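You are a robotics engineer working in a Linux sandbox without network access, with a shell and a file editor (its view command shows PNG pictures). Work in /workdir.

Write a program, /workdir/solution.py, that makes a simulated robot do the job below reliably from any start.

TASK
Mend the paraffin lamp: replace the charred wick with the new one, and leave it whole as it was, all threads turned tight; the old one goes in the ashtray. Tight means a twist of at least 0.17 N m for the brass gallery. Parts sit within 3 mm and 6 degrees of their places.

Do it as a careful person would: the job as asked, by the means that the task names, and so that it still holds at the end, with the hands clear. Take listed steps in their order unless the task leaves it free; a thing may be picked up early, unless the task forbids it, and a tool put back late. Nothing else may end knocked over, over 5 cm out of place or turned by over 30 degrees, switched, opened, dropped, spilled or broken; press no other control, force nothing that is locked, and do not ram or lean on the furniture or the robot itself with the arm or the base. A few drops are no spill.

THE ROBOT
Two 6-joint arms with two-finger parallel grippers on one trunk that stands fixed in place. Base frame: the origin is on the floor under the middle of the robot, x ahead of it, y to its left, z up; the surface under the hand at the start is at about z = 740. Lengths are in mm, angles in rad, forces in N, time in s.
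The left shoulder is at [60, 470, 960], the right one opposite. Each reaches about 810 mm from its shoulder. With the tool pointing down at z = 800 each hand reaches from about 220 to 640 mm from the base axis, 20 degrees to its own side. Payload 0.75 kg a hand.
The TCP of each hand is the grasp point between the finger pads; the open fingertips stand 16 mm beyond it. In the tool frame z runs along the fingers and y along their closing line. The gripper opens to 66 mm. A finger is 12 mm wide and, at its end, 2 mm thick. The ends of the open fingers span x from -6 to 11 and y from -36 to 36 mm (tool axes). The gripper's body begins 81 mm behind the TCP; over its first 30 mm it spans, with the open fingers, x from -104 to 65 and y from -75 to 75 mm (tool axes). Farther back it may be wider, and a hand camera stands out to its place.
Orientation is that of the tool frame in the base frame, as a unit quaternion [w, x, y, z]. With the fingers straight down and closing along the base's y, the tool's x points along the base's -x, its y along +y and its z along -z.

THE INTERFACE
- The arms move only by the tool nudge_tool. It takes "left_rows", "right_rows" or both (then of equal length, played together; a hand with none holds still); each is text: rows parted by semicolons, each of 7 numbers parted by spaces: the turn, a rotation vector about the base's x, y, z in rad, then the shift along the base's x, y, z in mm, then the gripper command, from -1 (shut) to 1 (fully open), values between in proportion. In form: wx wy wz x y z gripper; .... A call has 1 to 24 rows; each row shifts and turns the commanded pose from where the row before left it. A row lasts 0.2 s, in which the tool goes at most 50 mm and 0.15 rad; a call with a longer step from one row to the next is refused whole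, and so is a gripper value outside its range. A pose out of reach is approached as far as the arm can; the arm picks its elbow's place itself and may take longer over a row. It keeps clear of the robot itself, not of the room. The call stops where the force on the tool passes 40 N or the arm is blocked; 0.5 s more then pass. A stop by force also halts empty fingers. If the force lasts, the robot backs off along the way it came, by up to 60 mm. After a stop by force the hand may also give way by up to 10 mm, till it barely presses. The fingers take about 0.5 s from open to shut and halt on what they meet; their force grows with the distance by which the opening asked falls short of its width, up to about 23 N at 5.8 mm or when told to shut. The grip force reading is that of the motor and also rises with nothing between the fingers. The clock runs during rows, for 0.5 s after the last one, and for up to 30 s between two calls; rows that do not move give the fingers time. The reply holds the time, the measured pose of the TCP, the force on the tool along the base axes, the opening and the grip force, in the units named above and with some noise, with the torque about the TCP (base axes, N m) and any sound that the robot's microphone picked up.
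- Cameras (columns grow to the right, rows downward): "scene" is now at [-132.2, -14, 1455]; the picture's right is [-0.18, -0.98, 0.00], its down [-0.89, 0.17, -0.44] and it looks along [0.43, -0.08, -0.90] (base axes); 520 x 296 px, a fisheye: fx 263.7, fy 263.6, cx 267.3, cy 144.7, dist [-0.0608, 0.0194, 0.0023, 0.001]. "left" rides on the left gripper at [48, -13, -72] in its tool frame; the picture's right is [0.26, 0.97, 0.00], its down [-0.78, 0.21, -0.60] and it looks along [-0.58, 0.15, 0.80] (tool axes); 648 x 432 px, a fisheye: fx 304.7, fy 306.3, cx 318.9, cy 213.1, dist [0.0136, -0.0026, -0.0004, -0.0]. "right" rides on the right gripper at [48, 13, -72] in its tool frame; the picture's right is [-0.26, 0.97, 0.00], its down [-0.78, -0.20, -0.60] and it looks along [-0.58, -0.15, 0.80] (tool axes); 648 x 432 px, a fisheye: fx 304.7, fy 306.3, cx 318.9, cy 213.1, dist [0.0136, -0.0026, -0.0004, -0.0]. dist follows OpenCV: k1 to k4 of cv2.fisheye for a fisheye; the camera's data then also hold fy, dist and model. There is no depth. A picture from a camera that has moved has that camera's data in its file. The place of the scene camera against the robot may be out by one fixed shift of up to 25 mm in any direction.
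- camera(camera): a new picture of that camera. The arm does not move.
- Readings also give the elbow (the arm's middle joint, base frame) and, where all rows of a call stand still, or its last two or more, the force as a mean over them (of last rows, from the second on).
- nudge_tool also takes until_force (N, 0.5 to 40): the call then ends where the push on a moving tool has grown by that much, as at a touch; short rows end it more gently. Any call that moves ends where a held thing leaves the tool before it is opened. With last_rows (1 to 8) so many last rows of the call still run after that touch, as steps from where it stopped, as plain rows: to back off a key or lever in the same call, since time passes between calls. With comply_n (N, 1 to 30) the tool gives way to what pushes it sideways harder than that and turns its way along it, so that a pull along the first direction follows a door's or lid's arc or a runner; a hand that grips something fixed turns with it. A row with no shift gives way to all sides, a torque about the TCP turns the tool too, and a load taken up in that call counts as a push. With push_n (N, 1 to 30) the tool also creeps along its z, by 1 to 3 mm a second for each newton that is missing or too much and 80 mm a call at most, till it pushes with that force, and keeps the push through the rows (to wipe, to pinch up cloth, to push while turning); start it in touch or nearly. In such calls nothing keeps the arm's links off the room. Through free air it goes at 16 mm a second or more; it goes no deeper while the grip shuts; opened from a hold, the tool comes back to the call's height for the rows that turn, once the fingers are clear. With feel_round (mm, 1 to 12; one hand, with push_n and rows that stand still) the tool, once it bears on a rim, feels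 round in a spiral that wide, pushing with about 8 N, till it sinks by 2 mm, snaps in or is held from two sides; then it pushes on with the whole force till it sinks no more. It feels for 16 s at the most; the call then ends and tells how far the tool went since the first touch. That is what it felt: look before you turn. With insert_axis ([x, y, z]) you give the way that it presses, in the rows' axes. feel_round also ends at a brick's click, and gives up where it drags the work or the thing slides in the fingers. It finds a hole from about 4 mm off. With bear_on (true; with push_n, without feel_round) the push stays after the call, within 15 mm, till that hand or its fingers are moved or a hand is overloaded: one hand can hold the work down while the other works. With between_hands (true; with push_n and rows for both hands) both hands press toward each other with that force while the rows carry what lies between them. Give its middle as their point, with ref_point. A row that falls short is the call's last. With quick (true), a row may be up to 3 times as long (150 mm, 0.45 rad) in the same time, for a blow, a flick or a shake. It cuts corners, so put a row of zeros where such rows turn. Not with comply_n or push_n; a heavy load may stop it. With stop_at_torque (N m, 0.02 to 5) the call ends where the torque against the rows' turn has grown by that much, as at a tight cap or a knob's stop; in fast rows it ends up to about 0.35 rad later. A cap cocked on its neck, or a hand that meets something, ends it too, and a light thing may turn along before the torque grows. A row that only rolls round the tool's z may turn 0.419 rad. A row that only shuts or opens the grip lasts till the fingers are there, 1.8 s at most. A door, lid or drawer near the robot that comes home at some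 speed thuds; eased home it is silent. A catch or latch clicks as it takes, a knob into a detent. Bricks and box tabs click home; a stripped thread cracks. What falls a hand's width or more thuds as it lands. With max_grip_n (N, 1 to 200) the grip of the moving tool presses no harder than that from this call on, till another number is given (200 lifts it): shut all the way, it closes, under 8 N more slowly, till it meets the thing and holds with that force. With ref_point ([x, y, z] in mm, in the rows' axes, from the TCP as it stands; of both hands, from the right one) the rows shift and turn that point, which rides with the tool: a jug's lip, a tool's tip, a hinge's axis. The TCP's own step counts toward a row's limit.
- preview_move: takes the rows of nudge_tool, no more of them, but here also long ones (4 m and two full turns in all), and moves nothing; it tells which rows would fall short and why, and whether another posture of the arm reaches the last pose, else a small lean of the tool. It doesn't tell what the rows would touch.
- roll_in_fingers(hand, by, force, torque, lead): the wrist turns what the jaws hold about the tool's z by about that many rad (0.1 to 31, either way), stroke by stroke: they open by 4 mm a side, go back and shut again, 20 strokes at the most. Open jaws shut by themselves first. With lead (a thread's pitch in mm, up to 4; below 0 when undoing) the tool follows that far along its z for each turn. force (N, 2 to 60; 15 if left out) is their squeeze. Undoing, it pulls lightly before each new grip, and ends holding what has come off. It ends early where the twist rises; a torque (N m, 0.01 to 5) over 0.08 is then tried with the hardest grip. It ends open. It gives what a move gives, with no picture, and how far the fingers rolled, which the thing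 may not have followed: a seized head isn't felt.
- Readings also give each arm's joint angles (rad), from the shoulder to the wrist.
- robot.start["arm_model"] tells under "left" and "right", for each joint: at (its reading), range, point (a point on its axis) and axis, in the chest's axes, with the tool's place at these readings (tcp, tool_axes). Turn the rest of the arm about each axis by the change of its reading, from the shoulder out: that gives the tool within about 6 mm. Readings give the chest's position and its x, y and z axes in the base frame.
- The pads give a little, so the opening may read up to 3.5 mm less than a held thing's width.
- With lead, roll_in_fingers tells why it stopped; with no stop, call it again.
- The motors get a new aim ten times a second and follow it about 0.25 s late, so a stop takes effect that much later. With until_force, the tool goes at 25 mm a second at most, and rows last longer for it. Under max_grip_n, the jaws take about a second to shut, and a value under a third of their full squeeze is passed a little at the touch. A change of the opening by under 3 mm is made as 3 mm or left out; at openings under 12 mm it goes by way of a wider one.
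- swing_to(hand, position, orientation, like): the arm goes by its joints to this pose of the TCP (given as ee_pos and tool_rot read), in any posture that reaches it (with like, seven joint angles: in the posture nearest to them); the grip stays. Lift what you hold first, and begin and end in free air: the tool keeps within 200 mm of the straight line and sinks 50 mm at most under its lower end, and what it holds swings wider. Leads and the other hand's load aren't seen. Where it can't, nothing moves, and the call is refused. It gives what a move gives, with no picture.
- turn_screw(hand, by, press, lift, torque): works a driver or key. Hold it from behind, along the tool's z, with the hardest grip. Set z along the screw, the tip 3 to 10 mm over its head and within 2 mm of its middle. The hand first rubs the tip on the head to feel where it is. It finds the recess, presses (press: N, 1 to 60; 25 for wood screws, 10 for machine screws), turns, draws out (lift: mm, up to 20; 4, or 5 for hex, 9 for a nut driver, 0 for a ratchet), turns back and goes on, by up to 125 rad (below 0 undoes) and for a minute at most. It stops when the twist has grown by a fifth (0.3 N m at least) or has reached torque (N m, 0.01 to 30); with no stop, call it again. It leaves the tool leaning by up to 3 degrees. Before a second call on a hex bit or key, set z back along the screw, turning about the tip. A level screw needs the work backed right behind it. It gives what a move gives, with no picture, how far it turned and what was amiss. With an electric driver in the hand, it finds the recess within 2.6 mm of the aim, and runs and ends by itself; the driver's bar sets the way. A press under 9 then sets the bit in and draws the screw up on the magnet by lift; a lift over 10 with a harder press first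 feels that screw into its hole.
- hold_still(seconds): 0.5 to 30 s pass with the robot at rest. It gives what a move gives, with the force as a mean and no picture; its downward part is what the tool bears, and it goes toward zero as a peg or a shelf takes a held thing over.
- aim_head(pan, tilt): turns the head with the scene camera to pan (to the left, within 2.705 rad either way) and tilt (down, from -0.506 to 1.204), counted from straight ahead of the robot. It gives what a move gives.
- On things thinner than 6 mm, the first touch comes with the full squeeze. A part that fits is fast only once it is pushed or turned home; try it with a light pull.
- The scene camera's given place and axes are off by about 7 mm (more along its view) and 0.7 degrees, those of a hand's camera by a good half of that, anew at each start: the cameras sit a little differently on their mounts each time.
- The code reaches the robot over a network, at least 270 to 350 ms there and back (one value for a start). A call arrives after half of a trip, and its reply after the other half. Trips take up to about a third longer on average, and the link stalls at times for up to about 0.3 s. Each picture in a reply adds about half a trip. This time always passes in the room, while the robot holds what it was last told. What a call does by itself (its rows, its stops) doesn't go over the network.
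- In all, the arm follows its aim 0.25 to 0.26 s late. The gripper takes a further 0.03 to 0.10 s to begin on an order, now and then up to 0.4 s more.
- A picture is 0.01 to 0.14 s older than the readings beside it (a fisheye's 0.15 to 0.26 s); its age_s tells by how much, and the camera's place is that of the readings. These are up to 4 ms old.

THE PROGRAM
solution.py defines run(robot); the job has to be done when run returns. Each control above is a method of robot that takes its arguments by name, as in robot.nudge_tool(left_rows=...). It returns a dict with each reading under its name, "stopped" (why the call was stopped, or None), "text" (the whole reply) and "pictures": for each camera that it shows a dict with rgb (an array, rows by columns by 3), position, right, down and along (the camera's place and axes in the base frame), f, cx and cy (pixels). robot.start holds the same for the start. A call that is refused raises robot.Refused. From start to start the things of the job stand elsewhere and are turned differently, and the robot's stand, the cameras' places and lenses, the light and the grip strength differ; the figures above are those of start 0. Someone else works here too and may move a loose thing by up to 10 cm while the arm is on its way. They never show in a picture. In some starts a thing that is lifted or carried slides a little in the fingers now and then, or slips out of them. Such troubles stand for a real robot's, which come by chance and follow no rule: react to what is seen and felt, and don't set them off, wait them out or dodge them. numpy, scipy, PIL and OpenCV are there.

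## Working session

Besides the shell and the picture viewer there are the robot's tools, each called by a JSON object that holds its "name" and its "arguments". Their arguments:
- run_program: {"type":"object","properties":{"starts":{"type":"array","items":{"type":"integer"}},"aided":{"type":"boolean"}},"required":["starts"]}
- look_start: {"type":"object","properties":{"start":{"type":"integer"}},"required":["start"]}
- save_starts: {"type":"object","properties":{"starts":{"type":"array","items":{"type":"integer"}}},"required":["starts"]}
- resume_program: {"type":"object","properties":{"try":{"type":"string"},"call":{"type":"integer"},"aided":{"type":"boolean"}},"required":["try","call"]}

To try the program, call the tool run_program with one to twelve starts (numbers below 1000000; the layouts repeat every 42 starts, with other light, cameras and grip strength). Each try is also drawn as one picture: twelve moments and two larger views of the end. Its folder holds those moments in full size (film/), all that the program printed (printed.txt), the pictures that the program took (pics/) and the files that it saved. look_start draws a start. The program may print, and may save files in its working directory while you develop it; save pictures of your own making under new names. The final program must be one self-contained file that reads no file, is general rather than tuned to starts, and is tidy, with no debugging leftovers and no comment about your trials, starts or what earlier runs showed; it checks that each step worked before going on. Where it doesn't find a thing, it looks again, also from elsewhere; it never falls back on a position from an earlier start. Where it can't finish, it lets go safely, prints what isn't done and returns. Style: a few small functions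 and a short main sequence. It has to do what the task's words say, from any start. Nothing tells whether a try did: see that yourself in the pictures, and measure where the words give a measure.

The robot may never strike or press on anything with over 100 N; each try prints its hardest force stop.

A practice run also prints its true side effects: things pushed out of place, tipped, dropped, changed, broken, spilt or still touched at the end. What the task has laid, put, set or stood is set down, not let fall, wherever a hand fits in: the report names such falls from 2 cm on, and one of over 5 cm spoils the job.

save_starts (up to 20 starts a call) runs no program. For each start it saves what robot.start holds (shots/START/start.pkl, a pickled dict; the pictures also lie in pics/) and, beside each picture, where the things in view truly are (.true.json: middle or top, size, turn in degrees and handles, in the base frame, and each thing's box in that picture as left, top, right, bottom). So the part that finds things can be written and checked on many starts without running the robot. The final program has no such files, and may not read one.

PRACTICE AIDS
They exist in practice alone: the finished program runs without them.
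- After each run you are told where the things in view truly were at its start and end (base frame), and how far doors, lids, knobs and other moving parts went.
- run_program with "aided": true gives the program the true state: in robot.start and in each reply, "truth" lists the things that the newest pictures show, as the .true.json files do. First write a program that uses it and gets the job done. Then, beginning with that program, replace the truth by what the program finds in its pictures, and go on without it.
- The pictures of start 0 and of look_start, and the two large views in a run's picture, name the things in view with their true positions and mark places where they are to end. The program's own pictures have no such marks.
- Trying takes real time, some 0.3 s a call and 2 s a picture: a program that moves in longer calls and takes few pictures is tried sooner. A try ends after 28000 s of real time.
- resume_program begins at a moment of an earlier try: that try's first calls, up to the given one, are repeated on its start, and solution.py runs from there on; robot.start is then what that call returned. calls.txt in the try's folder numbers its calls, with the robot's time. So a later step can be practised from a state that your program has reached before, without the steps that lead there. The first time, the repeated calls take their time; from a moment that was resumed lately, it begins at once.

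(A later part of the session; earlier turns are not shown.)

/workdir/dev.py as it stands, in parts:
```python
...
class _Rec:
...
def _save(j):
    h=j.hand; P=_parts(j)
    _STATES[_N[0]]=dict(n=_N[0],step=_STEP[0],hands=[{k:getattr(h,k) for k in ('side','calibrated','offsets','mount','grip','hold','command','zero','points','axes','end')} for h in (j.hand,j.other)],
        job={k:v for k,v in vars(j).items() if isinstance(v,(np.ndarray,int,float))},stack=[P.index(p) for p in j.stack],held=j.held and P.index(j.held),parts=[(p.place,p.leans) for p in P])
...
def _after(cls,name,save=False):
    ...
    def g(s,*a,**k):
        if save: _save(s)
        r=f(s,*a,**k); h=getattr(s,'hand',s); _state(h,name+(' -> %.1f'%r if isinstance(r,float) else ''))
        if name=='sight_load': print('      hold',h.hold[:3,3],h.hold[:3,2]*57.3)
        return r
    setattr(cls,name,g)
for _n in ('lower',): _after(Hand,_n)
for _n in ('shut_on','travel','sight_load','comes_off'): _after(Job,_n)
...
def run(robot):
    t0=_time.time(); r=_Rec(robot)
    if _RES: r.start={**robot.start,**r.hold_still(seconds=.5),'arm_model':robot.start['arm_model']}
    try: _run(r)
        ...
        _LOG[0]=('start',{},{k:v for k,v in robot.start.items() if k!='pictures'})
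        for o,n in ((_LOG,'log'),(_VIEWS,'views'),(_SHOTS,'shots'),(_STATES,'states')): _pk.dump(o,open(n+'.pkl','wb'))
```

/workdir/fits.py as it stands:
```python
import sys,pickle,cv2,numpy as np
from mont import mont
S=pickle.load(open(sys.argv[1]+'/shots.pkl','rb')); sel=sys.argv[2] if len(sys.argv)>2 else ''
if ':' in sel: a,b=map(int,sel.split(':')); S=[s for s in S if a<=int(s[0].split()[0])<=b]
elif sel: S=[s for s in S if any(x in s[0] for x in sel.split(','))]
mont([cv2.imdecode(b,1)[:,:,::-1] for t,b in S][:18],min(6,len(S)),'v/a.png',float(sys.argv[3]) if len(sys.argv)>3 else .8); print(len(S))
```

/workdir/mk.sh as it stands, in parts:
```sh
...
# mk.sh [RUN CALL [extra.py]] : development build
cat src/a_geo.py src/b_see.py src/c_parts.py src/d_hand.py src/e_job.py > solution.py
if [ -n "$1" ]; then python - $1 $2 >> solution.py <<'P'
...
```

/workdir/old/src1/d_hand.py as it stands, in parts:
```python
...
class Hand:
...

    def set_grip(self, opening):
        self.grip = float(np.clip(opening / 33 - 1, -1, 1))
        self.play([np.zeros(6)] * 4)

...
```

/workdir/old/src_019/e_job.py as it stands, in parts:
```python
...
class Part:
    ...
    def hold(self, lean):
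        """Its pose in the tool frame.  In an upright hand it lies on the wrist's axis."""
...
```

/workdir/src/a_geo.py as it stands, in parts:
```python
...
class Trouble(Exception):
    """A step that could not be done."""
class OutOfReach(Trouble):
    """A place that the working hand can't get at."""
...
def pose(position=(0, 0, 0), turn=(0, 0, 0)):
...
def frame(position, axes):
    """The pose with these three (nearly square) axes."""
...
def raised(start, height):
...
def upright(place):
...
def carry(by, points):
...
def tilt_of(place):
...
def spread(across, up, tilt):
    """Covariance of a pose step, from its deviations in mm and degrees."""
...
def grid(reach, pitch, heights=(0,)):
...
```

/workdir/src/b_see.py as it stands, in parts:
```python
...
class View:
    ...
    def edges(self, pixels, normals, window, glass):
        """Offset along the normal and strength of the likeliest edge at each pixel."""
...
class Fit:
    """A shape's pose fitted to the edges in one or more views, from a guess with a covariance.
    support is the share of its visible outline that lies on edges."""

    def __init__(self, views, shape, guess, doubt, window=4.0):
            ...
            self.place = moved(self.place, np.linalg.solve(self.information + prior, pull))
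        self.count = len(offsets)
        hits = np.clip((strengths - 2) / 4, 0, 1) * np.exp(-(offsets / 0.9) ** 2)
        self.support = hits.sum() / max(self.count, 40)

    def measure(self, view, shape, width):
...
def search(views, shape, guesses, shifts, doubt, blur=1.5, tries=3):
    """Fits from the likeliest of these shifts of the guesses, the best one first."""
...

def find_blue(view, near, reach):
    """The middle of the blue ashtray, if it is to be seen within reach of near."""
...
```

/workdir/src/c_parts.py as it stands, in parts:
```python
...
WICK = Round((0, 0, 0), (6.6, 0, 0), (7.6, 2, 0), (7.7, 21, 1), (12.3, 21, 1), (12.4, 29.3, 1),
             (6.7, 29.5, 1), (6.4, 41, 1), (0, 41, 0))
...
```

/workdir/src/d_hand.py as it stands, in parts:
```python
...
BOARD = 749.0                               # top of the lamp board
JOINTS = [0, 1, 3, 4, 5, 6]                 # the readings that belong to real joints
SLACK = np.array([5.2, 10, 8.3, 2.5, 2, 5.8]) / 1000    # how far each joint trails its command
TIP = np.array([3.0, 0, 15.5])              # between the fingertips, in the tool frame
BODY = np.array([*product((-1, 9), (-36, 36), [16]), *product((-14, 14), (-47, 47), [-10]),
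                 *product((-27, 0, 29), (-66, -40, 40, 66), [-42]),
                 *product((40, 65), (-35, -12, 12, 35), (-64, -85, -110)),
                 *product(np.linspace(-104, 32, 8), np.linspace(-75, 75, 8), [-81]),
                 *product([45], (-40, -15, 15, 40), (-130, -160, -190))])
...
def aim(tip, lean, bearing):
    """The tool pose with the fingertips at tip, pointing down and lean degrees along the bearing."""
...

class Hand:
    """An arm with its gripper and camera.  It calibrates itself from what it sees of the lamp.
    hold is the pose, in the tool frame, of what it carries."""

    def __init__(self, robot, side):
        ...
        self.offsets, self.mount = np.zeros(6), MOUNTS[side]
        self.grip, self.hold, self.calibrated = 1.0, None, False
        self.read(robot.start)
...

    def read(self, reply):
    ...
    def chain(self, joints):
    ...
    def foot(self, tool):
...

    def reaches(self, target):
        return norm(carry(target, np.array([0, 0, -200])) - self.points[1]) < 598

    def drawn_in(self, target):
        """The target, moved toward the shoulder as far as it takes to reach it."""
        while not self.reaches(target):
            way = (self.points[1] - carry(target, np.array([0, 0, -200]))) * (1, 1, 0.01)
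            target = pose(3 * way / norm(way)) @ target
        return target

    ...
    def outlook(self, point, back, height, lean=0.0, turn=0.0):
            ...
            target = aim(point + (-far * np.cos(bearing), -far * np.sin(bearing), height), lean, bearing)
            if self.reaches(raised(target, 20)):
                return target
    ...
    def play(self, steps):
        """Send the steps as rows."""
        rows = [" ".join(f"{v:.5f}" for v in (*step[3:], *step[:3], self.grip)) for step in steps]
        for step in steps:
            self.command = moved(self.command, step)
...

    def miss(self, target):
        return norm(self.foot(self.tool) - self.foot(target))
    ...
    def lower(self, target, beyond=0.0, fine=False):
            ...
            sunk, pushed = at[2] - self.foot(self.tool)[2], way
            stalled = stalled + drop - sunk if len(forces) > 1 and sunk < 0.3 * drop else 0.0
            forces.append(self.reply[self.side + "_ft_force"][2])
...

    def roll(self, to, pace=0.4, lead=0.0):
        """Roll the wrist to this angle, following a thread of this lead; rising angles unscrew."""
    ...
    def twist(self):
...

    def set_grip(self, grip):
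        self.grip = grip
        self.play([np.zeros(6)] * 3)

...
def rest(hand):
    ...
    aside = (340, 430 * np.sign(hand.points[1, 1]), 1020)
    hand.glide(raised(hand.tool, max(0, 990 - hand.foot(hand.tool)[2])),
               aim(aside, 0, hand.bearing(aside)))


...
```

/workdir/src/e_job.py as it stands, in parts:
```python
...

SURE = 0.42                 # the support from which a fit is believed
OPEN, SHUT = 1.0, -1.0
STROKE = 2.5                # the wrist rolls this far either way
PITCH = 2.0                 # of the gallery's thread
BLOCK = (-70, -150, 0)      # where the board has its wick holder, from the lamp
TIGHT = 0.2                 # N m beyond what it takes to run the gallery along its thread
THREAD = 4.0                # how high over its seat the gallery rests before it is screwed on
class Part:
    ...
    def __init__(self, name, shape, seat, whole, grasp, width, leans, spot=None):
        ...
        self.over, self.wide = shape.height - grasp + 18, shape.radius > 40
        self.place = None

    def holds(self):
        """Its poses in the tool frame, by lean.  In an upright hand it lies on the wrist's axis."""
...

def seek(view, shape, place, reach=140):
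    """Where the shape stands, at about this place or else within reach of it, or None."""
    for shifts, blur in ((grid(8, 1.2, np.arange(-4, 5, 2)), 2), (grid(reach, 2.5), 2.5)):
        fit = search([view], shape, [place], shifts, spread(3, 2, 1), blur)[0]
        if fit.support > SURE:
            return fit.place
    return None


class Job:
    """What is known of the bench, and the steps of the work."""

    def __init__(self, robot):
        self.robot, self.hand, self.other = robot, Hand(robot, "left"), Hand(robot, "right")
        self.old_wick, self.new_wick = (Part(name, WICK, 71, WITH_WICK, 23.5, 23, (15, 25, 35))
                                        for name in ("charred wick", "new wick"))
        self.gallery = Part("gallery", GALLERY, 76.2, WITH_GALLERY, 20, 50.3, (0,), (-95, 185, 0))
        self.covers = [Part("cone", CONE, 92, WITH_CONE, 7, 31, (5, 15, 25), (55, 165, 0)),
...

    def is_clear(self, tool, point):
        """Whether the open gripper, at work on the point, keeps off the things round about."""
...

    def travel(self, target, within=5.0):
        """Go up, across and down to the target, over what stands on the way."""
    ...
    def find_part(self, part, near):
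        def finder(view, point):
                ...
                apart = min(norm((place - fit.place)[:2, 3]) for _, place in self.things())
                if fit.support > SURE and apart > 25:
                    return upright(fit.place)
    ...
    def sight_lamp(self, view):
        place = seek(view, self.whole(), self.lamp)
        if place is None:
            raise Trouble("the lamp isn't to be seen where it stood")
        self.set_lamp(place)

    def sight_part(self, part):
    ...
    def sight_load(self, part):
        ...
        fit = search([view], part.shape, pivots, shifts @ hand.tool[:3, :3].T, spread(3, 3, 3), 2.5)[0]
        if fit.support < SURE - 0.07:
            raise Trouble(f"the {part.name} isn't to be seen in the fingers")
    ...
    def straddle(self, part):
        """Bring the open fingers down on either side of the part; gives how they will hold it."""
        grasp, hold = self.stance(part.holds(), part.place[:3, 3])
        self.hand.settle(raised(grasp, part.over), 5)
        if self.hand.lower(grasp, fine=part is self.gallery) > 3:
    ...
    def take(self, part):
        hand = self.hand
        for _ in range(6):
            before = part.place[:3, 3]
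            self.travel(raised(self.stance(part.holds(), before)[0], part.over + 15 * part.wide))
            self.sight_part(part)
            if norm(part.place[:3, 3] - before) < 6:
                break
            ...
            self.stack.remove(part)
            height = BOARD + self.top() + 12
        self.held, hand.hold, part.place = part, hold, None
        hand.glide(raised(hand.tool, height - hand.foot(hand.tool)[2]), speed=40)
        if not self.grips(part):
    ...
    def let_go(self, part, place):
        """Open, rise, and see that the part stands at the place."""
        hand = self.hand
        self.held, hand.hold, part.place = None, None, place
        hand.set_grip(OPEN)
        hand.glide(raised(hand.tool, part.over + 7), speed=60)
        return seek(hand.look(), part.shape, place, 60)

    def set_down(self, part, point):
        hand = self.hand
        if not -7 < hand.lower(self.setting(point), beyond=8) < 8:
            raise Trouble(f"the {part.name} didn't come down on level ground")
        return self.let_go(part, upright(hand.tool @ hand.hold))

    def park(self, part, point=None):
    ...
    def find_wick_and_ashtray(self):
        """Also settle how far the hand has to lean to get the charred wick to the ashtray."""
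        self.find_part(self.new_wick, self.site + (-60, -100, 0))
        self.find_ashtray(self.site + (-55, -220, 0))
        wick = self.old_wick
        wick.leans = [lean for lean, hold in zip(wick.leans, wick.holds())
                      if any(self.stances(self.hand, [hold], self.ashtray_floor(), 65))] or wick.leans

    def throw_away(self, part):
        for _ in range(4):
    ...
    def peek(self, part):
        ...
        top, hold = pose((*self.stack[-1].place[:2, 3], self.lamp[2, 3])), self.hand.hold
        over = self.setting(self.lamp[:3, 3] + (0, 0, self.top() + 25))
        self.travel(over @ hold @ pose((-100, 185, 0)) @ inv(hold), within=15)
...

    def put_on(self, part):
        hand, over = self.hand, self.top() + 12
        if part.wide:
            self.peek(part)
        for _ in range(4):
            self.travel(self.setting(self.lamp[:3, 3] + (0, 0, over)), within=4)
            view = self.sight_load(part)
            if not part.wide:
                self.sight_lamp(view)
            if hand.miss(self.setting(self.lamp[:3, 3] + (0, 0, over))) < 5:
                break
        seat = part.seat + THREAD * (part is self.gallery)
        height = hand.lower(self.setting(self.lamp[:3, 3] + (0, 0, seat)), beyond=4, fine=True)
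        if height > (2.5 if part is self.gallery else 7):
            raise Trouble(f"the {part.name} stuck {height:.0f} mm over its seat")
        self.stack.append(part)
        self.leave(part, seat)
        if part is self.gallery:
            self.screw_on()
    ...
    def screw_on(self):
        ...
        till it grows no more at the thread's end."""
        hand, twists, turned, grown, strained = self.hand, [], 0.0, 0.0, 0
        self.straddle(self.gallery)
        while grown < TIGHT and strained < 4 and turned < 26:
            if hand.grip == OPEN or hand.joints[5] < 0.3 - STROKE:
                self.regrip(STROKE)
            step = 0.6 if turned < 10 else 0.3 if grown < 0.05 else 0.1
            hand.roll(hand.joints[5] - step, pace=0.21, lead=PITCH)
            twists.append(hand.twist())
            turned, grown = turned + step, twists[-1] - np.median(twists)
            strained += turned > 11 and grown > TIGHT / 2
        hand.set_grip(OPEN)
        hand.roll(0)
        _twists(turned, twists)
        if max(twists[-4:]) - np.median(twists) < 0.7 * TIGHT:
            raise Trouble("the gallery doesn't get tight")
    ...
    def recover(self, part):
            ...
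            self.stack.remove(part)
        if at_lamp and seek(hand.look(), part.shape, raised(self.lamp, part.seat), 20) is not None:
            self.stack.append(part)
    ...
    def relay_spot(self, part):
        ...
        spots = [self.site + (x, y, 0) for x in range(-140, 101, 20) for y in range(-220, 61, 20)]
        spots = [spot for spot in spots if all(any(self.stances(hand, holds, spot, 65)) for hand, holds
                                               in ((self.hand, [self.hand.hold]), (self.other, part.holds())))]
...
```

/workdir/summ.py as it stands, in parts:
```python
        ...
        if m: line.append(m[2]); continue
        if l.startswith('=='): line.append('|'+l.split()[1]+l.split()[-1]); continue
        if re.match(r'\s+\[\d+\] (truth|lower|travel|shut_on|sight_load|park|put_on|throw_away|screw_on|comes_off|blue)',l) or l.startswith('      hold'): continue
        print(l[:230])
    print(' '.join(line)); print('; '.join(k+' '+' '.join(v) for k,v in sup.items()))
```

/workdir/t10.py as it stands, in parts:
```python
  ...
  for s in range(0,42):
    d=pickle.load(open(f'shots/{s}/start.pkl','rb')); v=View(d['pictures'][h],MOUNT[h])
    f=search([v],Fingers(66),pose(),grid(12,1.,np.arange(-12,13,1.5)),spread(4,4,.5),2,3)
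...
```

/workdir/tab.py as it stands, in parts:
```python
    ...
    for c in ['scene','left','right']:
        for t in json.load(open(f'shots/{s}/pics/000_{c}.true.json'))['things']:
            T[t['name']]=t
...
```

{"name": "resume_program", "arguments": {"try": "024_start41", "call": 232, "aided": true}}

```text
start 41: the program ran to its end; ended at 408 s after 7 calls; force stops 0; side effects: none; picture: runs/025_start41/film.png
truly, at the start (base frame, mm): wick middle [370.0, 125.0, 769.0], turned 82.0 degrees; glass chimney middle [420.0, 230.0, 903.0], turned -90.0 degrees; opal shade middle [420.0, 230.0, 915.0], turned -90.0 degrees; brass gallery middle [420.0, 230.0, 843.0], turned -90.0 degrees; dish top [330.0, -30.0, 753.0], turned -90.0 degrees; lamp font middle [420.0, 230.0, 795.0], turned -90.0 degrees; lamp board middle [400.0, 230.0, 756.0], turned -90.0 degrees; lamp leaflet middle [714.0, 258.0, 873.0], turned -94.0 degrees
truly, at the end (base frame, mm): wick middle [420.0, 231.0, 840.0], turned 80.0 degrees; burner cone middle [421.0, 231.0, 854.0], turned -79.0 degrees; glass chimney middle [495.0, 561.0, 804.0], turned -44.0 degrees; opal shade middle [335.0, 553.0, 779.0], turned -40.0 degrees; brass gallery middle [328.0, 414.0, 767.0], turned 64.0 degrees; charred wick middle [324.0, -18.0, 773.0], turned -117.0 degrees; dish top [330.0, -30.0, 753.0], turned -90.0 degrees; lamp font middle [420.0, 230.0, 795.0], turned -90.0 degrees; lamp board middle [400.0, 230.0, 756.0], turned -90.0 degrees; lamp leaflet middle [714.0, 258.0, 873.0], turned -94.0 degrees; ashtray middle [330.0, -30.0, 758.0], turned -90.0 degrees
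     [219] truth brass gallery [328.0, 414.0, 767.0] yaw 64.0 tilt 0 foot 749.0
      [219] truth lamp font [420.0, 230.0, 795.0] yaw -90.0 tilt 0 foot 749.0
      [219] truth ashtray [330.0, -30.0, 758.0] yaw -90.0 tilt 0 foot 749.0
   [219] before foot [426.7 230.7 846.4] z [  3.3  -3.1 -57.1] j6 -0.021 w 31.3 F [-1.9, 2.0, 0.3] T [-0.05, -0.11, 0.01]
      [220] truth wick [420.0, 231.0, 840.0] yaw 80.0 tilt 0 foot 820.0
   [220] !! nudge_tool stopped=stopped in row 2 (left hand): it sank and bears again, or is held from two sides; the commanded pose is now the measured one ['the left tool went since the first touch: [0.1, 2.6, -8.5]', 'stopped in row 2 (left hand): it sank and bears again, or is held from two sides; the commanded pose is now the measured one']
t: 401.1
left_ee_pos: [423.1, 230.8, 860.2]
left_tool_rot: [0.044, 0.317, 0.947, 0.007]
left_ft_force: [2.1, -1.6, 2.2]
left_mean force: [0.19, -0.61, 7.96]
left_torque: [0.11, -0.1, 0.02]
left_grip_width: 30.7
left_grasp_force: 28.1
left_joint angles: [0.6, 0.372, 0.0, 1.756, -0.047, 0.935, -0.019]
left_elbow: [195.9, 377.1, 1218.0]
right_ee_pos: [340.5, -430.6, 1031.9]
right_tool_rot: [-0.006, -0.07, 0.998, 0.003]
right_ft_force: [-0.3, 0.1, -0.1]
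right_mean force: [-0.01, -0.03, 0.0]
right_torque: [0.01, 0.0, 0.0]
right_grip_width: 66.1
right_grasp_force: 0.0
right_joint angles: [0.136, -0.237, 0.0, 1.922, 0.007, 1.468, -0.007]
right_elbow: [48.1, -471.9, 1266.0]
left joints allow a turn about the tool's z of: [2.967, -2.967]
the left tool went since the first touch: [0.1, 2.6, -8.5]
chest position: [-0.0, -0.0, 960.0]
chest axes: [[1.0, 0.0, 0.0001], [0.0, 1.0, 0.0], [-0.0001, 0.0, 1.0]]
head pan, tilt: [0.101, 0.867]
stopped in row 2 (left hand): it sank and bears again, or is held from two sides; the commanded pose is now the measured one
   [220] after foot [428.  232.7 837.3] z [  4.2  -3.7 -57. ] j6 -0.019 w 30.7 F [2.1, -1.6, 2.2] T [0.11, -0.1, 0.02]
   [221] still foot [427.3 233.1 836.7] z [  4.1  -3.7 -57. ] j6 -0.019 w 30.7 F [2.2, -2.0, 1.2] T [0.15, 0.06, 0.03]
   [222] open foot [427.5 233.  836.8] z [  4.2  -3.7 -57. ] j6 -0.019 w 65.8 F [0.9, -0.9, -0.4] T [0.08, 0.0, 0.04]
      [223] truth burner cone [421.0, 231.0, 854.0] yaw -79.0 tilt 0 foot 841.0
      [223] truth charred wick [324.0, -18.0, 773.0] yaw -117.0 tilt 0 foot 753.0
   [224] up foot [426.8 233.7 866.1] z [  4.1  -3.6 -57. ] j6 -0.021 w 65.8 F [0.2, 0.2, -1.3] T [0.0, 0.0, 0.04]
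EXIT
real time 45 cpu 1 sim 407
```

```bash
cd /workdir && cat > t26.py <<'E'
import sys,re,collections,glob,os,numpy as np
D=collections.defaultdict(list)
for run in sys.argv[1:]:
    f=run+'/trace.txt' if os.path.exists(run+'/trace.txt') else run+'/printed.txt'
    for l in open(f):
        m=re.match(r'\s+\[(\d+)\] fit (\w+) .* tilt (\S+) sup (\S+)/(\S+) n (\d+)',l)
        if m: D[m[2]].append((float(m[4]),int(m[6]),run[-7:],m[1]))
for k,v in D.items():
    v.sort(); print(k,len(v),'median %.2f'%np.median([x[0] for x in v]),' '.join('%.2f/%d(%s:%s)'%(a,b,c.split('t')[-1],d) for a,b,c,d in v if a<.53))
E
python t26.py runs/023* runs/024*; python fits.py runs/024_start28 47:60 .75
```

```text
LAMP 96 median 0.72 
Fingers 24 median 0.92 
SHADE 65 median 0.74 
WITH_GALLERY 61 median 0.56 0.35/268(28:54) 0.38/272(28:47) 0.40/270(28:54) 0.42/280(28:47) 0.43/278(28:60) 0.45/289(29:44) 0.45/299(38:44) 0.48/290(41:44) 0.48/310(3:43) 0.49/276(16:44) 0.49/297(4:44) 0.49/318(3:344) 0.50/288(7:47) 0.50/295(7:43) 0.50/298(26:46) 0.50/300(11:45) 0.50/313(3:353) 0.51/279(37:46) 0.52/299(18:44) 0.52/304(26:381) 0.52/312(13:353)
CHIMNEY 67 median 0.58 0.46/463(1:56) 0.46/480(30:55) 0.47/459(18:56) 0.47/471(38:56) 0.49/461(1:339) 0.51/436(7:62) 0.52/381(1:69) 0.52/428(7:56) 0.52/456(11:59) 0.52/478(3:353)
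GALLERY 98 median 0.62 0.04/561(37:338) 0.40/727(38:96) 0.45/719(30:98) 0.46/806(29:98) 0.47/696(41:98) 0.48/563(3:325) 0.49/733(38:100) 0.49/744(3:94) 0.51/554(3:277)
WITH_CONE 43 median 0.66 0.50/571(13:112)
CONE 89 median 0.61 0.00/303(30:206) 0.18/311(41:245) 0.22/174(41:245) 0.24/164(41:282) 0.27/98(41:278) 0.28/140(41:251) 0.28/147(41:292) 0.28/163(41:296) 0.34/159(41:255) 0.35/35(41:249) 0.35/96(41:294) 0.35/150(41:253) 0.36/60(41:286) 0.36/77(41:261) 0.36/95(41:280) 0.36/278(41:240) 0.39/62(41:300) 0.39/77(41:284) 0.40/71(41:298) 0.41/274(41:235) 0.41/283(41:240) 0.42/283(41:235) 0.43/74(41:263) 0.46/47(41:242) 0.51/40(41:247) 0.52/310(3:238)
WICK 129 median 0.67 0.28/85(28:160) 0.36/84(28:158) 0.38/81(28:156) 0.51/77(38:138)
WITH_WICK 32 median 0.64 
FONT 38 median 0.71 
7
```

View /workdir/v/a.png

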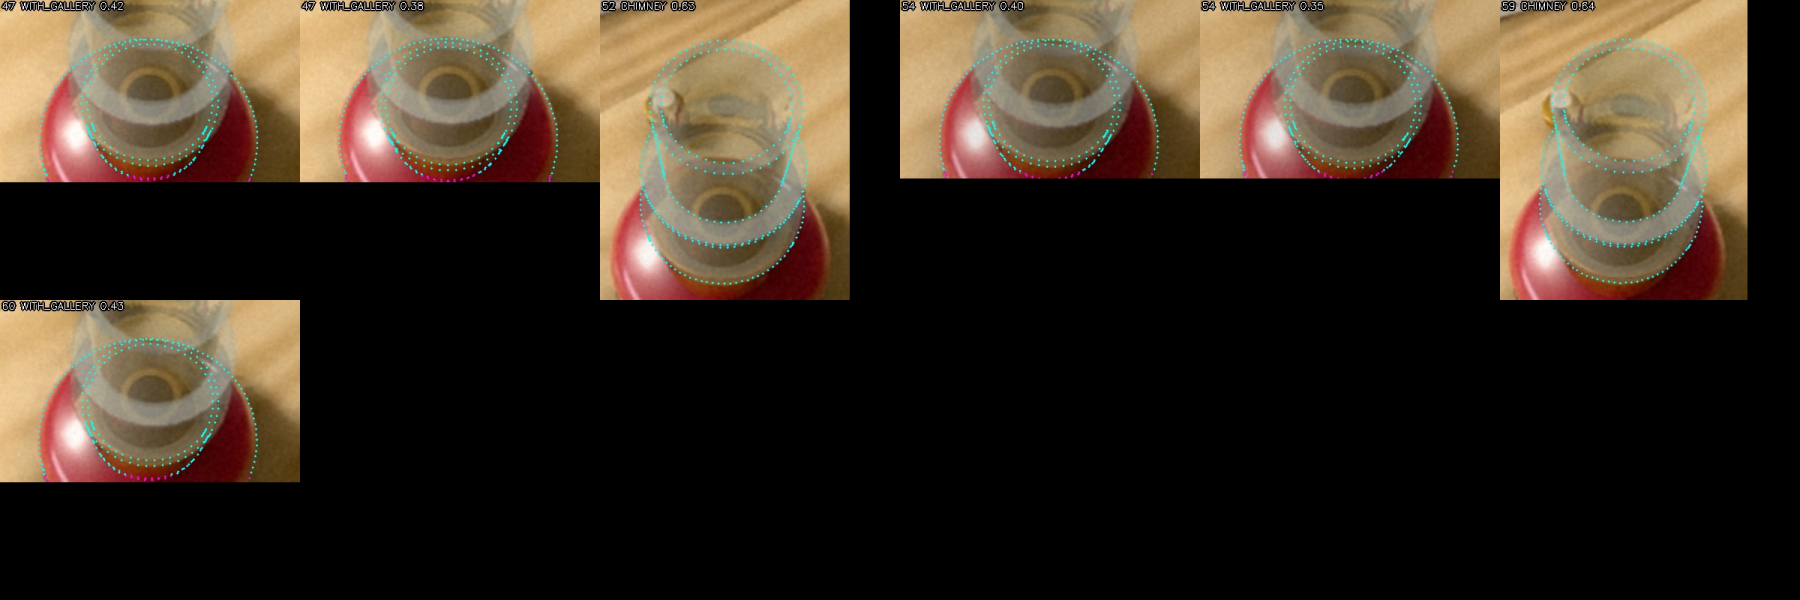

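```bash
cd /workdir && cat vv.py; ls runs/024_start41 runs/024_start41/pics | head -30
```

```text
import json,cv2,time,numpy as np,glob,pickle,sys
for f in ('a_geo','b_see','c_parts','d_hand','e_job'): exec(open(f'src/{f}.py').read())
np.set_printoptions(precision=1,suppress=True,linewidth=200)
from mont import mont
def load(f):
    p=json.load(open(f)); p['rgb']=cv2.imread(f[:-5]+'.png')[:,:,::-1].copy(); return p
def fits(run,shape=None,n=None):
    js=[(f,json.load(open(f))) for f in sorted(glob.glob(run+'/pics/*.json')) if 'true' not in f]; out=[]
    for v in pickle.load(open(run+'/views.pkl','rb')):
        if shape and v['shape']!=shape or n and v['n']!=n or not v['pic']: continue
        f=[f for f,j in js if np.allclose(j['position'],v['pic']['position'],atol=.06) and np.allclose(j['along'],v['pic']['along'],atol=2e-3)][-1]
        w=View(load(f),v['camera'],[(Fingers(g) if s=='Fingers' else globals()[s],p) for s,g,p in v['screens']]); w.d=v; w.f=f; out.append(w)
    return out
def rings(w,place,R,s=6,pad=30):
    im=cv2.resize((255*(w.rgb/255.)**.7).astype(np.uint8),None,fx=s,fy=s,interpolation=cv2.INTER_CUBIC); a=np.linspace(0,2*np.pi,48); A=[]
    for k,(r,z) in enumerate(R):
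        U=w.project(carry(place,np.c_[r*np.cos(a),r*np.sin(a),0*a+z])); A+=list(U)
        for u in U: cv2.circle(im,tuple(np.round((u+.5)*s-.5).astype(int)),1,[(0,255,255),(255,0,255),(0,255,0),(255,255,255),(0,0,255)][k%5],-1)
    lo=np.maximum(np.min(A,0)-pad,0).astype(int)*s; hi=(np.max(A,0)+pad).astype(int)*s
    return im[lo[1]:hi[1],lo[0]:hi[0]][::-1,::-1]
runs/024_start41:
calls.txt
film
film.png
log.pkl
pics
printed.txt
shots.pkl
solution.py
states.pkl
views.pkl

runs/024_start41/pics:
000_left.json
000_left.png
000_right.json
000_right.png
000_scene.json
000_scene.png
007_scene.json
007_scene.png
009_left.json
009_left.png
012_left.json
012_left.png
015_left.json
015_left.png
017_left.json
017_left.png
021_left.json
```

```bash
cd /workdir && cp -r src old/src_024 && python - <<'E'
import re
def sub(f,a,b,n=1):
    s=open(f).read(); assert s.count(a)>=1,(f,a); assert n is None or s.count(a)==n,(f,a,s.count(a)); open(f,'w').write(s.replace(a,b))
B='src/b_see.py'; D='src/d_hand.py'; J='src/e_job.py'
sub(B,'''    support is the share of its visible outline that lies on edges."""''','''    support is the share of its visible outline that lies on edges; sure: more than chance gives."""''')
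sub(B,'''        self.count = len(offsets)
        hits = np.clip((strengths - 2) / 4, 0, 1) * np.exp(-(offsets / 0.9) ** 2)
        self.support = hits.sum() / max(self.count, 40)
''','''        self.count = max(len(offsets), 40)
        hits = np.clip((strengths - 2) / 4, 0, 1) * np.exp(-(offsets / 0.9) ** 2)
        self.support = hits.sum() / self.count
        self.sure = self.support > 0.28 + 1.6 / np.sqrt(self.count)
''')
sub(B,'''def find_blue(view''','''def seek(view, shape, place, reach=140):
    """Where the shape stands, at about this place or else within reach of it, or None."""
    for shifts, blur in ((grid(8, 1.2, np.arange(-4, 5, 2)), 2), (grid(reach, 2.5), 2.5)):
        fit = search([view], shape, [place], shifts, spread(3, 2, 1), blur)[0]
        if fit.sure:
            return fit.place
    return None


def seek_askew(view, shape, place):
    """How the shape sits at about this place, where it may be cocked, or None."""
    guesses = [place @ pose(turn=turn) for turn in grid(0.25, 0.1)]
    fit = search([view], shape, guesses, grid(9, 1.5, np.arange(-4, 13, 2)), spread(3, 3, 2), 2, 5)[0]
    return fit.place if fit.sure else None


def find_blue(view''')
# hand
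sub(D,'''BODY = np.array([*product((-1, 9), (-36, 36), [16]), *product((-14, 14), (-47, 47), [-10]),
                 *product((-27, 0, 29), (-66, -40, 40, 66), [-42]),
                 *product((40, 65), (-35, -12, 12, 35), (-64, -85, -110)),
''','''OPEN = 66.0                                 # the fingers' widest opening
FINGER = np.array([*product((-1, 9), [3], [16]), *product((-9, 11), [8], [3]),
                   *product((-14, 14), [14], [-10]), *product((-20, 17), [21], [-26]),
                   *product((-27, 0, 29), (7, 33), [-42])])
BODY = np.array([*product((40, 65), (-35, -12, 12, 35), (-64, -85, -110)),
''')
sub(D,'''class Hand:
''','''def hull(opening):
    """Points on the outside of the gripper, in the tool frame."""
    finger = FINGER + (0, opening / 2, 0)
    return np.r_[BODY, finger, finger * (1, -1, 1)]


class Hand:
''')
sub(D,"self.grip, self.hold, self.calibrated = 1.0, None, False","self.grip, self.hold, self.calibrated = OPEN, None, False")
sub(D,'''    def reaches(self, target):
        return norm(carry(target, np.array([0, 0, -200])) - self.points[1]) < 598
''','''    def wrist(self, target):
        """Where the wrist is for this tool pose, from the shoulder."""
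        return carry(target, np.array([0, 0, -200])) - self.points[1]

    def reaches(self, target, rise=0.0):
        """Whether the arm can work at the target, and rise from there."""
        return norm(self.wrist(target)) < 596 and norm(self.wrist(raised(target, rise))) < ARM
''')
sub(D,'''        while not self.reaches(target):
            way = (self.points[1] - carry(target, np.array([0, 0, -200]))) * (1, 1, 0.01)
            target = pose(3 * way / norm(way)) @ target
''','''        while norm(self.wrist(target)) > ARM:
            way = self.wrist(target) * (-1, -1, -0.01)
            target = pose(way / norm(way)) @ target
''')
sub(D,"JOINTS = [0,","ARM = 602.0                                 # from shoulder to wrist, all but stretched out\nJOINTS = [0,")
sub(D,"if self.reaches(raised(target, 20)):","if self.reaches(target, 30):")
sub(D,'''        rows = [" ".join(f"{v:.5f}" for v in (*step[3:], *step[:3], self.grip)) for step in steps]
''','''        grip = 2 * self.grip / OPEN - 1
        rows = [" ".join(f"{v:.5f}" for v in (*step[3:], *step[:3], grip)) for step in steps]
''')
sub(D,'''    def miss(self, target):''','''    def rise(self, to, speed=60):
        """Lift the load's underside, or else the fingertips, to this height, if they are lower."""
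        self.glide(self.drawn_in(raised(self.tool, max(0, to - self.foot(self.tool)[2]))), speed=speed)

    def miss(self, target):''')
sub(D,"stalled = stalled + drop - sunk if len(forces)","stalled = stalled + min(drop - sunk, 3) if len(forces)")
sub(D,'''    def roll(self, to''','''    def feel_in(self):
        """Bear lightly on what the load has met, and feel round till it slips in."""
        rows = {self.side + "_rows": "0 0 0 0 0 0 -1;0 0 0 0 0 0 -1"}
        self.read(self.robot.nudge_tool(**rows, push_n=4, feel_round=4, insert_axis=[0, 0, -1]))
        self.command = self.chain(self.joints)[0]

    def roll(self, to''')
sub(D,'''    def set_grip(self, grip):
        self.grip = grip
''','''    def set_grip(self, opening):
        self.grip = opening
''')
sub(D,'''    hand.glide(raised(hand.tool, max(0, 990 - hand.foot(hand.tool)[2])),
               aim(aside, 0, hand.bearing(aside)))
''','''    hand.rise(990, speed=140)
    hand.glide(aim(aside, 0, hand.bearing(aside)))
''')
# job
sub(J,'''SURE = 0.42                 # the support from which a fit is believed
OPEN, SHUT = 1.0, -1.0
''','''SHUT = 0.0
''')
sub(J,"BLOCK = (-70, -150, 0)      # where the board has its wick holder, from the lamp\nTIGHT = 0.2  ","BLOCK = (-70, -150, 0)      # where the board has its wick holder, from the lamp\nTIGHT = 0.17 ")
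sub(J,'''        self.place = None

    def holds''','''        self.opening = 42 if shape is WICK else OPEN
        self.place = None

    def holds''')
s=open(J).read(); a=s.index('def seek(view'); b=s.index('class Job:'); open(J,'w').write(s[:a]+s[b:])
sub(J,"23, (15, 25, 35))","23, (15, 25, 5, 35, 45))")
sub(J,"50.3, (0,),","50.3, (0, 8),")
s=open(J).read(); a=s.index('    def is_clear('); b=s.index('    def travel(')
open(J,'w').write(s[:a]+'''    def is_clear(self, points, margin, but):
        """Whether the points keep off all things by this margin, but for those at one place."""
        for shape, place in self.things():
            x, y, z = (points - place[:3, 3]).T
            radii = (shape.profile[:, 0] + margin) * (shape.profile[:, 1] + margin > z[:, None])
            if norm(place[:2, 3] - but[:2]) > 15 and (np.hypot(x, y) < radii.max(1)).any():
                return False
        return True

    def stances(self, hand, part, holds, point, rise):
        """The tool poses, and their holds, that have the part upright at the point, the best first."""
        choices = sorted(product(np.arange(-8, 9) / 5, range(len(holds))), key=lambda c: abs(c[0]) + c[1] / 2)
        for margin, (turn, k) in product((10, 5), choices):
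            tool = pose(point, (0, 0, hand.bearing(point) + turn)) @ inv(holds[k])
            if hand.reaches(tool, rise) and self.is_clear(carry(tool, hull(part.opening)), margin, point):
                yield tool, holds[k]

    def stance(self, part, holds, point, rise):
        for found in self.stances(self.hand, part, holds, point, rise):
            return found
        raise OutOfReach(f"the {self.hand.side} hand can't get at {point.round()}")

    def grasp(self, part):
        """The tool pose and hold to take the part with; if may be, one that also gets it to its goal."""
        holds, point = part.holds(), part.place[:3, 3]
        if part is self.gallery and part in self.stack:
            holds = holds[:1]
        elif part is self.old_wick or part not in self.stack:
            goal = self.ashtray_floor() + (0, 0, 45) if part is self.old_wick else self.over_lamp()
            fit = [hold for hold in holds if any(self.stances(self.hand, part, [hold], goal, 10))]
            if any(self.stances(self.hand, part, fit, point, part.over + 7)):
                holds = fit
        return self.stance(part, holds, point, part.over + 7)

    def setting(self, point):
        """The tool pose that has the load upright at the point."""
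        return self.stance(self.held, [self.hand.hold], point, 10)[0]

    def over_lamp(self, by=12):
        return self.lamp[:3, 3] + (0, 0, self.top() + by)

'''+s[b:])
sub(J,"if fit.support > SURE and apart > 25:","if fit.sure and apart > 25:")
sub(J,'''        place = seek(view, self.whole(), self.lamp)
        if place is None:
            raise Trouble("the lamp isn't to be seen where it stood")
        self.set_lamp(place)
''','''        """Find the lamp by its whole shape, or else by its topmost part."""
        for shape, seat in [(self.whole(), 0), *((part.shape, part.seat) for part in self.stack[-1:])]:
            place = seek(view, shape, raised(self.lamp, seat))
            if place is not None:
                return self.set_lamp(raised(place, -seat))
        raise Trouble("the lamp isn't to be seen where it stood")
''')
sub(J,"if fit.support < SURE - 0.07:","if not fit.sure:")
sub(J,'''        grasp, hold = self.stance(part.holds(), part.place[:3, 3])
''','''        grasp, hold = self.grasp(part)
''')
sub(J,'''        hand = self.hand
        for _ in range(6):
            before = part.place[:3, 3]
            self.travel(raised(self.stance(part.holds(), before)[0], part.over + 15 * part.wide))
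''','''        hand = self.hand
        hand.grip = part.opening
        for _ in range(6):
            before = part.place[:3, 3]
            self.travel(hand.drawn_in(raised(self.grasp(part)[0], part.over + 15 * part.wide)))
''')
sub(J,'''            height = BOARD + self.top() + 12
''','''            height = self.over_lamp()[2]
''')
sub(J,"hand.glide(raised(hand.tool, height - hand.foot(hand.tool)[2]), speed=40)","hand.rise(height, speed=40)")
sub(J,'''        """Open, rise, and see that the part stands at the place."""
        hand = self.hand
        self.held, hand.hold, part.place = None, None, place
        hand.set_grip(OPEN)
        hand.glide(raised(hand.tool, part.over + 7), speed=60)
        return seek(hand.look(), part.shape, place, 60)
''','''        """Open and rise; gives how the part is seen to sit at the place, or None."""
        hand = self.hand
        self.held, hand.hold, part.place = None, None, place
        hand.set_grip(part.opening)
        hand.rise(hand.foot(hand.tool)[2] + part.over + 7)
        return seek_askew(hand.look(), part.shape, place)
''')
sub(J,'''        if not -7 < hand.lower(self.setting(point), beyond=8) < 8:
            raise Trouble(f"the {part.name} didn't come down on level ground")
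        return self.let_go(part, upright(hand.tool @ hand.hold))
''','''        if not -10 < hand.lower(self.setting(point), beyond=12) < 11:
            raise Trouble(f"the {part.name} didn't come down on level ground")
        place = self.let_go(part, upright(hand.tool @ hand.hold))
        if place is None or tilt_of(place) > 8:
            raise Trouble(f"the {part.name} doesn't stand where it was put")
''')
s=open(J).read(); a=s.index('''        """Also settle how far'''); b=s.index('    def throw_away(')
open(J,'w').write(s[:a]+'''        self.find_part(self.new_wick, self.site + (-60, -100, 0))
        self.find_ashtray(self.site + (-55, -220, 0))

'''+s[b:])
sub(J,"over = self.setting(self.lamp[:3, 3] + (0, 0, self.top() + 25))","over = self.setting(self.over_lamp(25))")
s=open(J).read(); a=s.index('    def put_on('); b=s.index('        self.stack.append(part)\n        self.leave(part, seat)')
open(J,'w').write(s[:a]+'''    def put_on(self, part):
        hand = self.hand
        if part.wide:
            self.peek(part)
        for _ in range(4):
            self.travel(self.setting(self.over_lamp()), within=4)
            view = self.sight_load(part)
            if not part.wide:
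                self.sight_lamp(view)
            if hand.miss(self.setting(self.over_lamp())) < 5:
                break
        seat = part.seat + THREAD * (part is self.gallery)
        if hand.lower(self.setting(self.lamp[:3, 3] + (0, 0, seat)), beyond=4, fine=True) > 2.5:
            hand.feel_in()
        height = hand.foot(hand.tool)[2] - self.lamp[2, 3] - seat
        if height > 4 or not self.grips(part):
            raise Trouble(f"the {part.name} stuck {height:.0f} mm over its seat")
'''+s[b:])
sub(J,'''        hand, twists, turned, grown, strained = self.hand, [], 0.0, 0.0, 0
        self.straddle(self.gallery)
        while grown < TIGHT and strained < 4 and turned < 26:
            if hand.grip == OPEN or hand.joints[5] < 0.3 - STROKE:
                self.regrip(STROKE)
            step = 0.6 if turned < 10 else 0.3 if grown < 0.05 else 0.1
            hand.roll(hand.joints[5] - step, pace=0.21, lead=PITCH)
            twists.append(hand.twist())
            turned, grown = turned + step, twists[-1] - np.median(twists)
            strained += turned > 11 and grown > TIGHT / 2
''','''        hand, twists, turned, grown, strained = self.hand, [], 0.0, np.zeros(2), 0
        self.straddle(self.gallery)
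        while grown.min() < TIGHT and strained < 5 and turned < 26:
            if hand.grip == OPEN or hand.joints[5] < 0.3 - STROKE:
                self.regrip(STROKE)
            step = 0.6 if turned < 10 else 0.3 if grown[-1] < 0.05 else 0.1
            hand.roll(hand.joints[5] - step, pace=0.21, lead=PITCH)
            twists.append(hand.twist())
            turned, grown = turned + step, twists[-2:] - np.median(twists)
            strained += turned > 11 and grown[-1] > 0.6 * TIGHT
''')
sub(J,"< 0.7 * TIGHT:","< 0.8 * TIGHT:")
sub(J,'''            hand.set_grip(OPEN)
        clear = BOARD + 25 + (self.top() if at_lamp else part.shape.height)
        hand.glide(raised(hand.tool, max(0, clear - hand.foot(hand.tool)[2])), speed=60)
''','''            hand.set_grip(part.opening)
        hand.rise(BOARD + 25 + (self.top() if at_lamp else part.shape.height))
''')
sub(J,"if at_lamp and seek(hand.look(), part.shape, raised(self.lamp, part.seat), 20) is not None:","if at_lamp and seek_askew(hand.look(), part.shape, raised(self.lamp, part.seat)) is not None:")
sub(J,"all(any(self.stances(hand, holds, spot, 65))","all(any(self.stances(hand, part, holds, spot, 120))")
E
cat > t27.py <<'E'
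from vv import *
for run,ns in (('runs/024_start41',(235,240)),('runs/024_start30',None),('runs/024_start16',None)):
    L=open(run+'/printed.txt').read().split('\n'); import re
    N=ns or [int(re.match(r'\s+\[(\d+)',l)[1]) for l in L if re.match(r'\s+\[\d+\] (park|put_on|throw_away) foot',l)]
    for n in N:
        for w in fits(run,n=n)[:1]:
            t=time.process_time(); g=w.d['guesses'][0]; sh=globals()[w.d['shape']]
            G=[g @ pose(turn=turn) for turn in grid(0.25, 0.1)]
            f=search([w], sh, G, grid(9, 1.5, np.arange(-4, 13, 2)), spread(3, 3, 2), 2, 5)[0]
            print(run,n,w.d['shape'],'old %.2f'%w.d['support'],'new %.2f'%f.support,f.sure,'tilt %.1f'%tilt_of(f.place),(f.place-g)[:3,3],'%.1fs'%(time.process_time()-t))
E
python t27.py
```

```text
runs/024_start41 235 CONE old 0.41 new 0.74 True tilt 11.4 [1.1 0.5 4. ] 0.9s
runs/024_start41 240 CONE old 0.41 new 0.73 True tilt 11.5 [1.  0.6 4.7] 0.9s
runs/024_start30 40 SHADE old 0.73 new 0.73 True tilt 0.5 [ 1.3  0.2 -0.6] 2.1s
runs/024_start30 68 CHIMNEY old 0.57 new 0.57 True tilt 0.2 [-3.1 -0.1 -0.4] 1.5s
runs/024_start30 111 GALLERY old 0.61 new 0.61 True tilt 0.4 [-0.7 -0.1 -1.8] 1.8s
runs/024_start30 137 CONE old 0.72 new 0.72 True tilt 0.8 [-0.1  0.   0.4] 1.0s
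runs/024_start30 169 WICK old 0.73 new 0.72 True tilt 1.1 [-0.9  0.9 -1.3] 0.7s
runs/024_start30 204 WICK old 0.57 new 0.59 True tilt 1.3 [0.1 1.2 0.1] 0.7s
runs/024_start30 234 CONE old 0.60 new 0.60 True tilt 0.8 [ 0.1 -0.8 -0.5] 1.0s
runs/024_start30 324 GALLERY old 0.54 new 0.54 True tilt 0.4 [ 0.  -0.4 -0.5] 1.8s
runs/024_start30 356 CHIMNEY old 0.65 new 0.65 True tilt 0.3 [ 0.8 -2.  -0. ] 1.3s
runs/024_start30 397 SHADE old 0.70 new 0.70 True tilt 0.0 [ 0.9 -1.2 -1.9] 1.6s
runs/024_start16 40 SHADE old 0.75 new 0.75 True tilt 0.1 [ 0.5  0.9 -0.4] 1.5s
runs/024_start16 68 CHIMNEY old 0.60 new 0.60 True tilt 0.2 [-1.   0.5  0.1] 1.1s
runs/024_start16 110 GALLERY old 0.67 new 0.67 True tilt 0.5 [ 0.3 -1.  -0.3] 1.5s
runs/024_start16 134 CONE old 0.72 new 0.72 True tilt 0.5 [-0.4 -0.4  0.4] 0.9s
runs/024_start16 168 WICK old 0.77 new 0.77 True tilt 0.5 [-1.1  2.4 -0.6] 0.6s
runs/024_start16 211 WICK old 0.64 new 0.64 True tilt 0.2 [-1.3 -1.4 -0.1] 0.6s
runs/024_start16 245 WICK old 0.64 new 0.52 True tilt 13.5 [ 5.9 -2.3  6.3] 0.7s
runs/024_start16 289 CONE old 0.58 new 0.58 True tilt 0.9 [ 0.8 -1.7 -0.6] 1.1s
runs/024_start16 395 GALLERY old 0.57 new 0.57 True tilt 0.4 [-0.2 -0.1 -0.4] 2.0s
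runs/024_start16 430 CHIMNEY old 0.67 new 0.67 True tilt 0.1 [ 1.4  0.  -1. ] 1.4s
runs/024_start16 474 SHADE old 0.70 new 0.70 True tilt 0.1 [ 1.  -0.8 -1.9] 2.1s
```

```bash
cd /workdir && python - <<'E'
def sub(f,a,b,n=1):
    s=open(f).read(); assert s.count(a)>=1,(f,a); assert n is None or s.count(a)==n,(f,a,s.count(a)); open(f,'w').write(s.replace(a,b))
B='src/b_see.py'
sub(B,'''    guesses = [place @ pose(turn=turn) for turn in grid(0.25, 0.1)]
    fit = search([view], shape, guesses, grid(9, 1.5, np.arange(-4, 13, 2)), spread(3, 3, 2), 2, 5)[0]
''','''    shifts, cocked = grid(9, 1.2, np.arange(-4, 13, 2)), [place @ pose(turn=t) for t in grid(0.25, 0.1)]
    fit = max((search([view], shape, guesses, shifts, spread(3, 3, tilt), 2)[0]
               for guesses, tilt in (([place], 1), (cocked, 2))), key=lambda fit: fit.support)
''')
V='dev.py'
sub(V,"    t0=_time.time(); r=_Rec(robot)\n","    t0=_time.time(); r=_Rec(robot); out=_sys.stdout; _sys.stdout=open('trace.txt','w')\n")
sub(V,"_pk.dump(o,open(n+'.pkl','wb'))","_pk.dump(o,open(n+'.pkl','wb'))\n        _sys.stdout.close(); _sys.stdout=out; print(''.join([l for l in open('trace.txt') if l.startswith(('the ','CRASH','EXIT','real','Not done'))][-8:]))")
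sub(V,"        r=f(s,*a,**k); h=getattr(s,'hand',s);","        h=getattr(s,'hand',s); was=h.hold; r=f(s,*a,**k);")
sub(V,"print('      hold',h.hold[:3,3],h.hold[:3,2]*57.3)","print('      hold',h.hold[:3,3],h.hold[:3,2]*57.3,'change',(inv(was)@h.hold)[:3,3],'%.1f'%tilt_of(inv(was)@h.hold))")
sub(V,"for _n in ('lower',)","for _n in ('lower','feel_in')")
sub(V,"k:getattr(h,k) for k in ('side'","k:getattr(h,k) for k in ('side'")
sub('summ.py',"open(run+'/printed.txt')","open(run+'/trace.txt')")
sub('summ.py',"        if re.match(r'\\s+\\[\\d+\\] (truth","""        m=re.search(r'change \\[(.*)\\] (\\S+)',l)
        if m and (abs(float(m[1].split()[2]))>4 or float(m[2])>4): print(l)
        if l.startswith(('  File','    ','Traceback')) and not l.startswith('   t'): continue
        if re.match(r'\\s+\\[\\d+\\] (truth""")
sub('summ.py',"print('; '.join(k+' '+' '.join(v) for k,v in sup.items()))","print('low:',' '.join(k+' '+x for k,v in sup.items() for x in v if float(x)<.46))")
sub('summ.py',"+l.split()[-1])","+l.split()[-1][:4])")
E
cat > t19.py <<'E'
import json,pickle,os,numpy as np,time,sys
for f in ('a_geo','b_see','c_parts','d_hand','e_job'): exec(open(f'src/{f}.py').read())
np.set_printoptions(precision=0,suppress=True)
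class R: pass
X={4:{'wick':(566,103)},18:{'wick':(277,90),'ashtray':(330,-30)},28:{'wick':(516,3)},41:{'ashtray':(330,-30)}}
dx=float(sys.argv[1]) if len(sys.argv)>1 else 0
for s in range(42):
    T={}
    for c in ['scene','left','right']:
        for t in json.load(open(f'shots/{s}/pics/000_{c}.true.json'))['things']: T[t['name']]=t['centre']
    T.update(X.get(s,{}))
    r=R(); r.start=pickle.load(open(f'shots/{s}/start.pkl','rb')); j=Job(r)
    if not all(k in T for k in ('wick','ashtray','lamp font')): print(s,'missing',T); continue
    P=lambda n: np.array([T[n][0]+dx,T[n][1],749.])
    j.site=P('lamp font'); j.set_lamp(pose(j.site)); j.new_wick.place=pose(P('wick')); j.ashtray=P('ashtray'); out=[]
    def st(p,f,*a):
        try: t=f(*a)
        except Trouble as e: out.append(j.hand.side+' '+p.name[:4]+' FAIL'); return None
        if isinstance(t,tuple): t,j.hand.hold=t; j.held=p
        b=np.arctan2(-t[0,1],t[1,1])-j.hand.bearing(t[:3,3]); l=np.degrees(np.arccos(-t[2,2]))
        if abs(b)>.1 or abs(l-p.leans[0])>1: out.append('%s %.0f/%.1f'%(p.name[:4],l,b))
        return True
    def swap(): j.hand,j.other=j.other,j.hand
    for p in reversed(j.covers):
        st(p,j.grasp,p); j.stack.remove(p); p.place=None; st(p,j.setting,j.site+p.spot); p.place=pose(j.site+p.spot)
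    p=j.old_wick; st(p,j.grasp,p); j.stack=[]; p.place=None
    if not st(p,j.setting,j.ashtray_floor()+(0,0,45)):
        sp=j.relay_spot(p); out.append(sp-j.site); swap(); p.place=pose(sp); st(p,j.grasp,p); p.place=None; st(p,j.setting,j.ashtray_floor()+(0,0,45)); swap()
    p.place=pose(j.ashtray_floor())
    for p in (j.new_wick,*j.covers):
        if not st(p,j.grasp,p): swap(); st(p,j.grasp,p); p.place=None; out.append(j.relay_spot(p)-j.site); swap(); j.stack.append(p); j.set_lamp(j.lamp); continue
        p.place=None; st(p,j.setting,j.over_lamp(25 if p.wide else 12)); j.stack.append(p); j.set_lamp(j.lamp)
        if p is j.gallery: p.place=raised(p.place,4); st(p,j.grasp,p)
    print(s,j.site[:2],P('wick')[:2]-j.site[:2],j.ashtray[:2]-j.site[:2],' '.join(map(str,out)))
E
python t19.py; python t19.py 10 | grep FAIL
```

```text
Traceback (most recent call last):
  File "/workdir/t19.py", line 10, in <module>
    for t in json.load(open(f'shots/{s}/pics/000_{c}.true.json'))['things']: T[t['name']]=t['centre']
                                                                                          ~^^^^^^^^^^
KeyError: 'centre'
Traceback (most recent call last):
  File "/workdir/t19.py", line 10, in <module>
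    for t in json.load(open(f'shots/{s}/pics/000_{c}.true.json'))['things']: T[t['name']]=t['centre']
                                                                                          ~^^^^^^^^^^
KeyError: 'centre'
```

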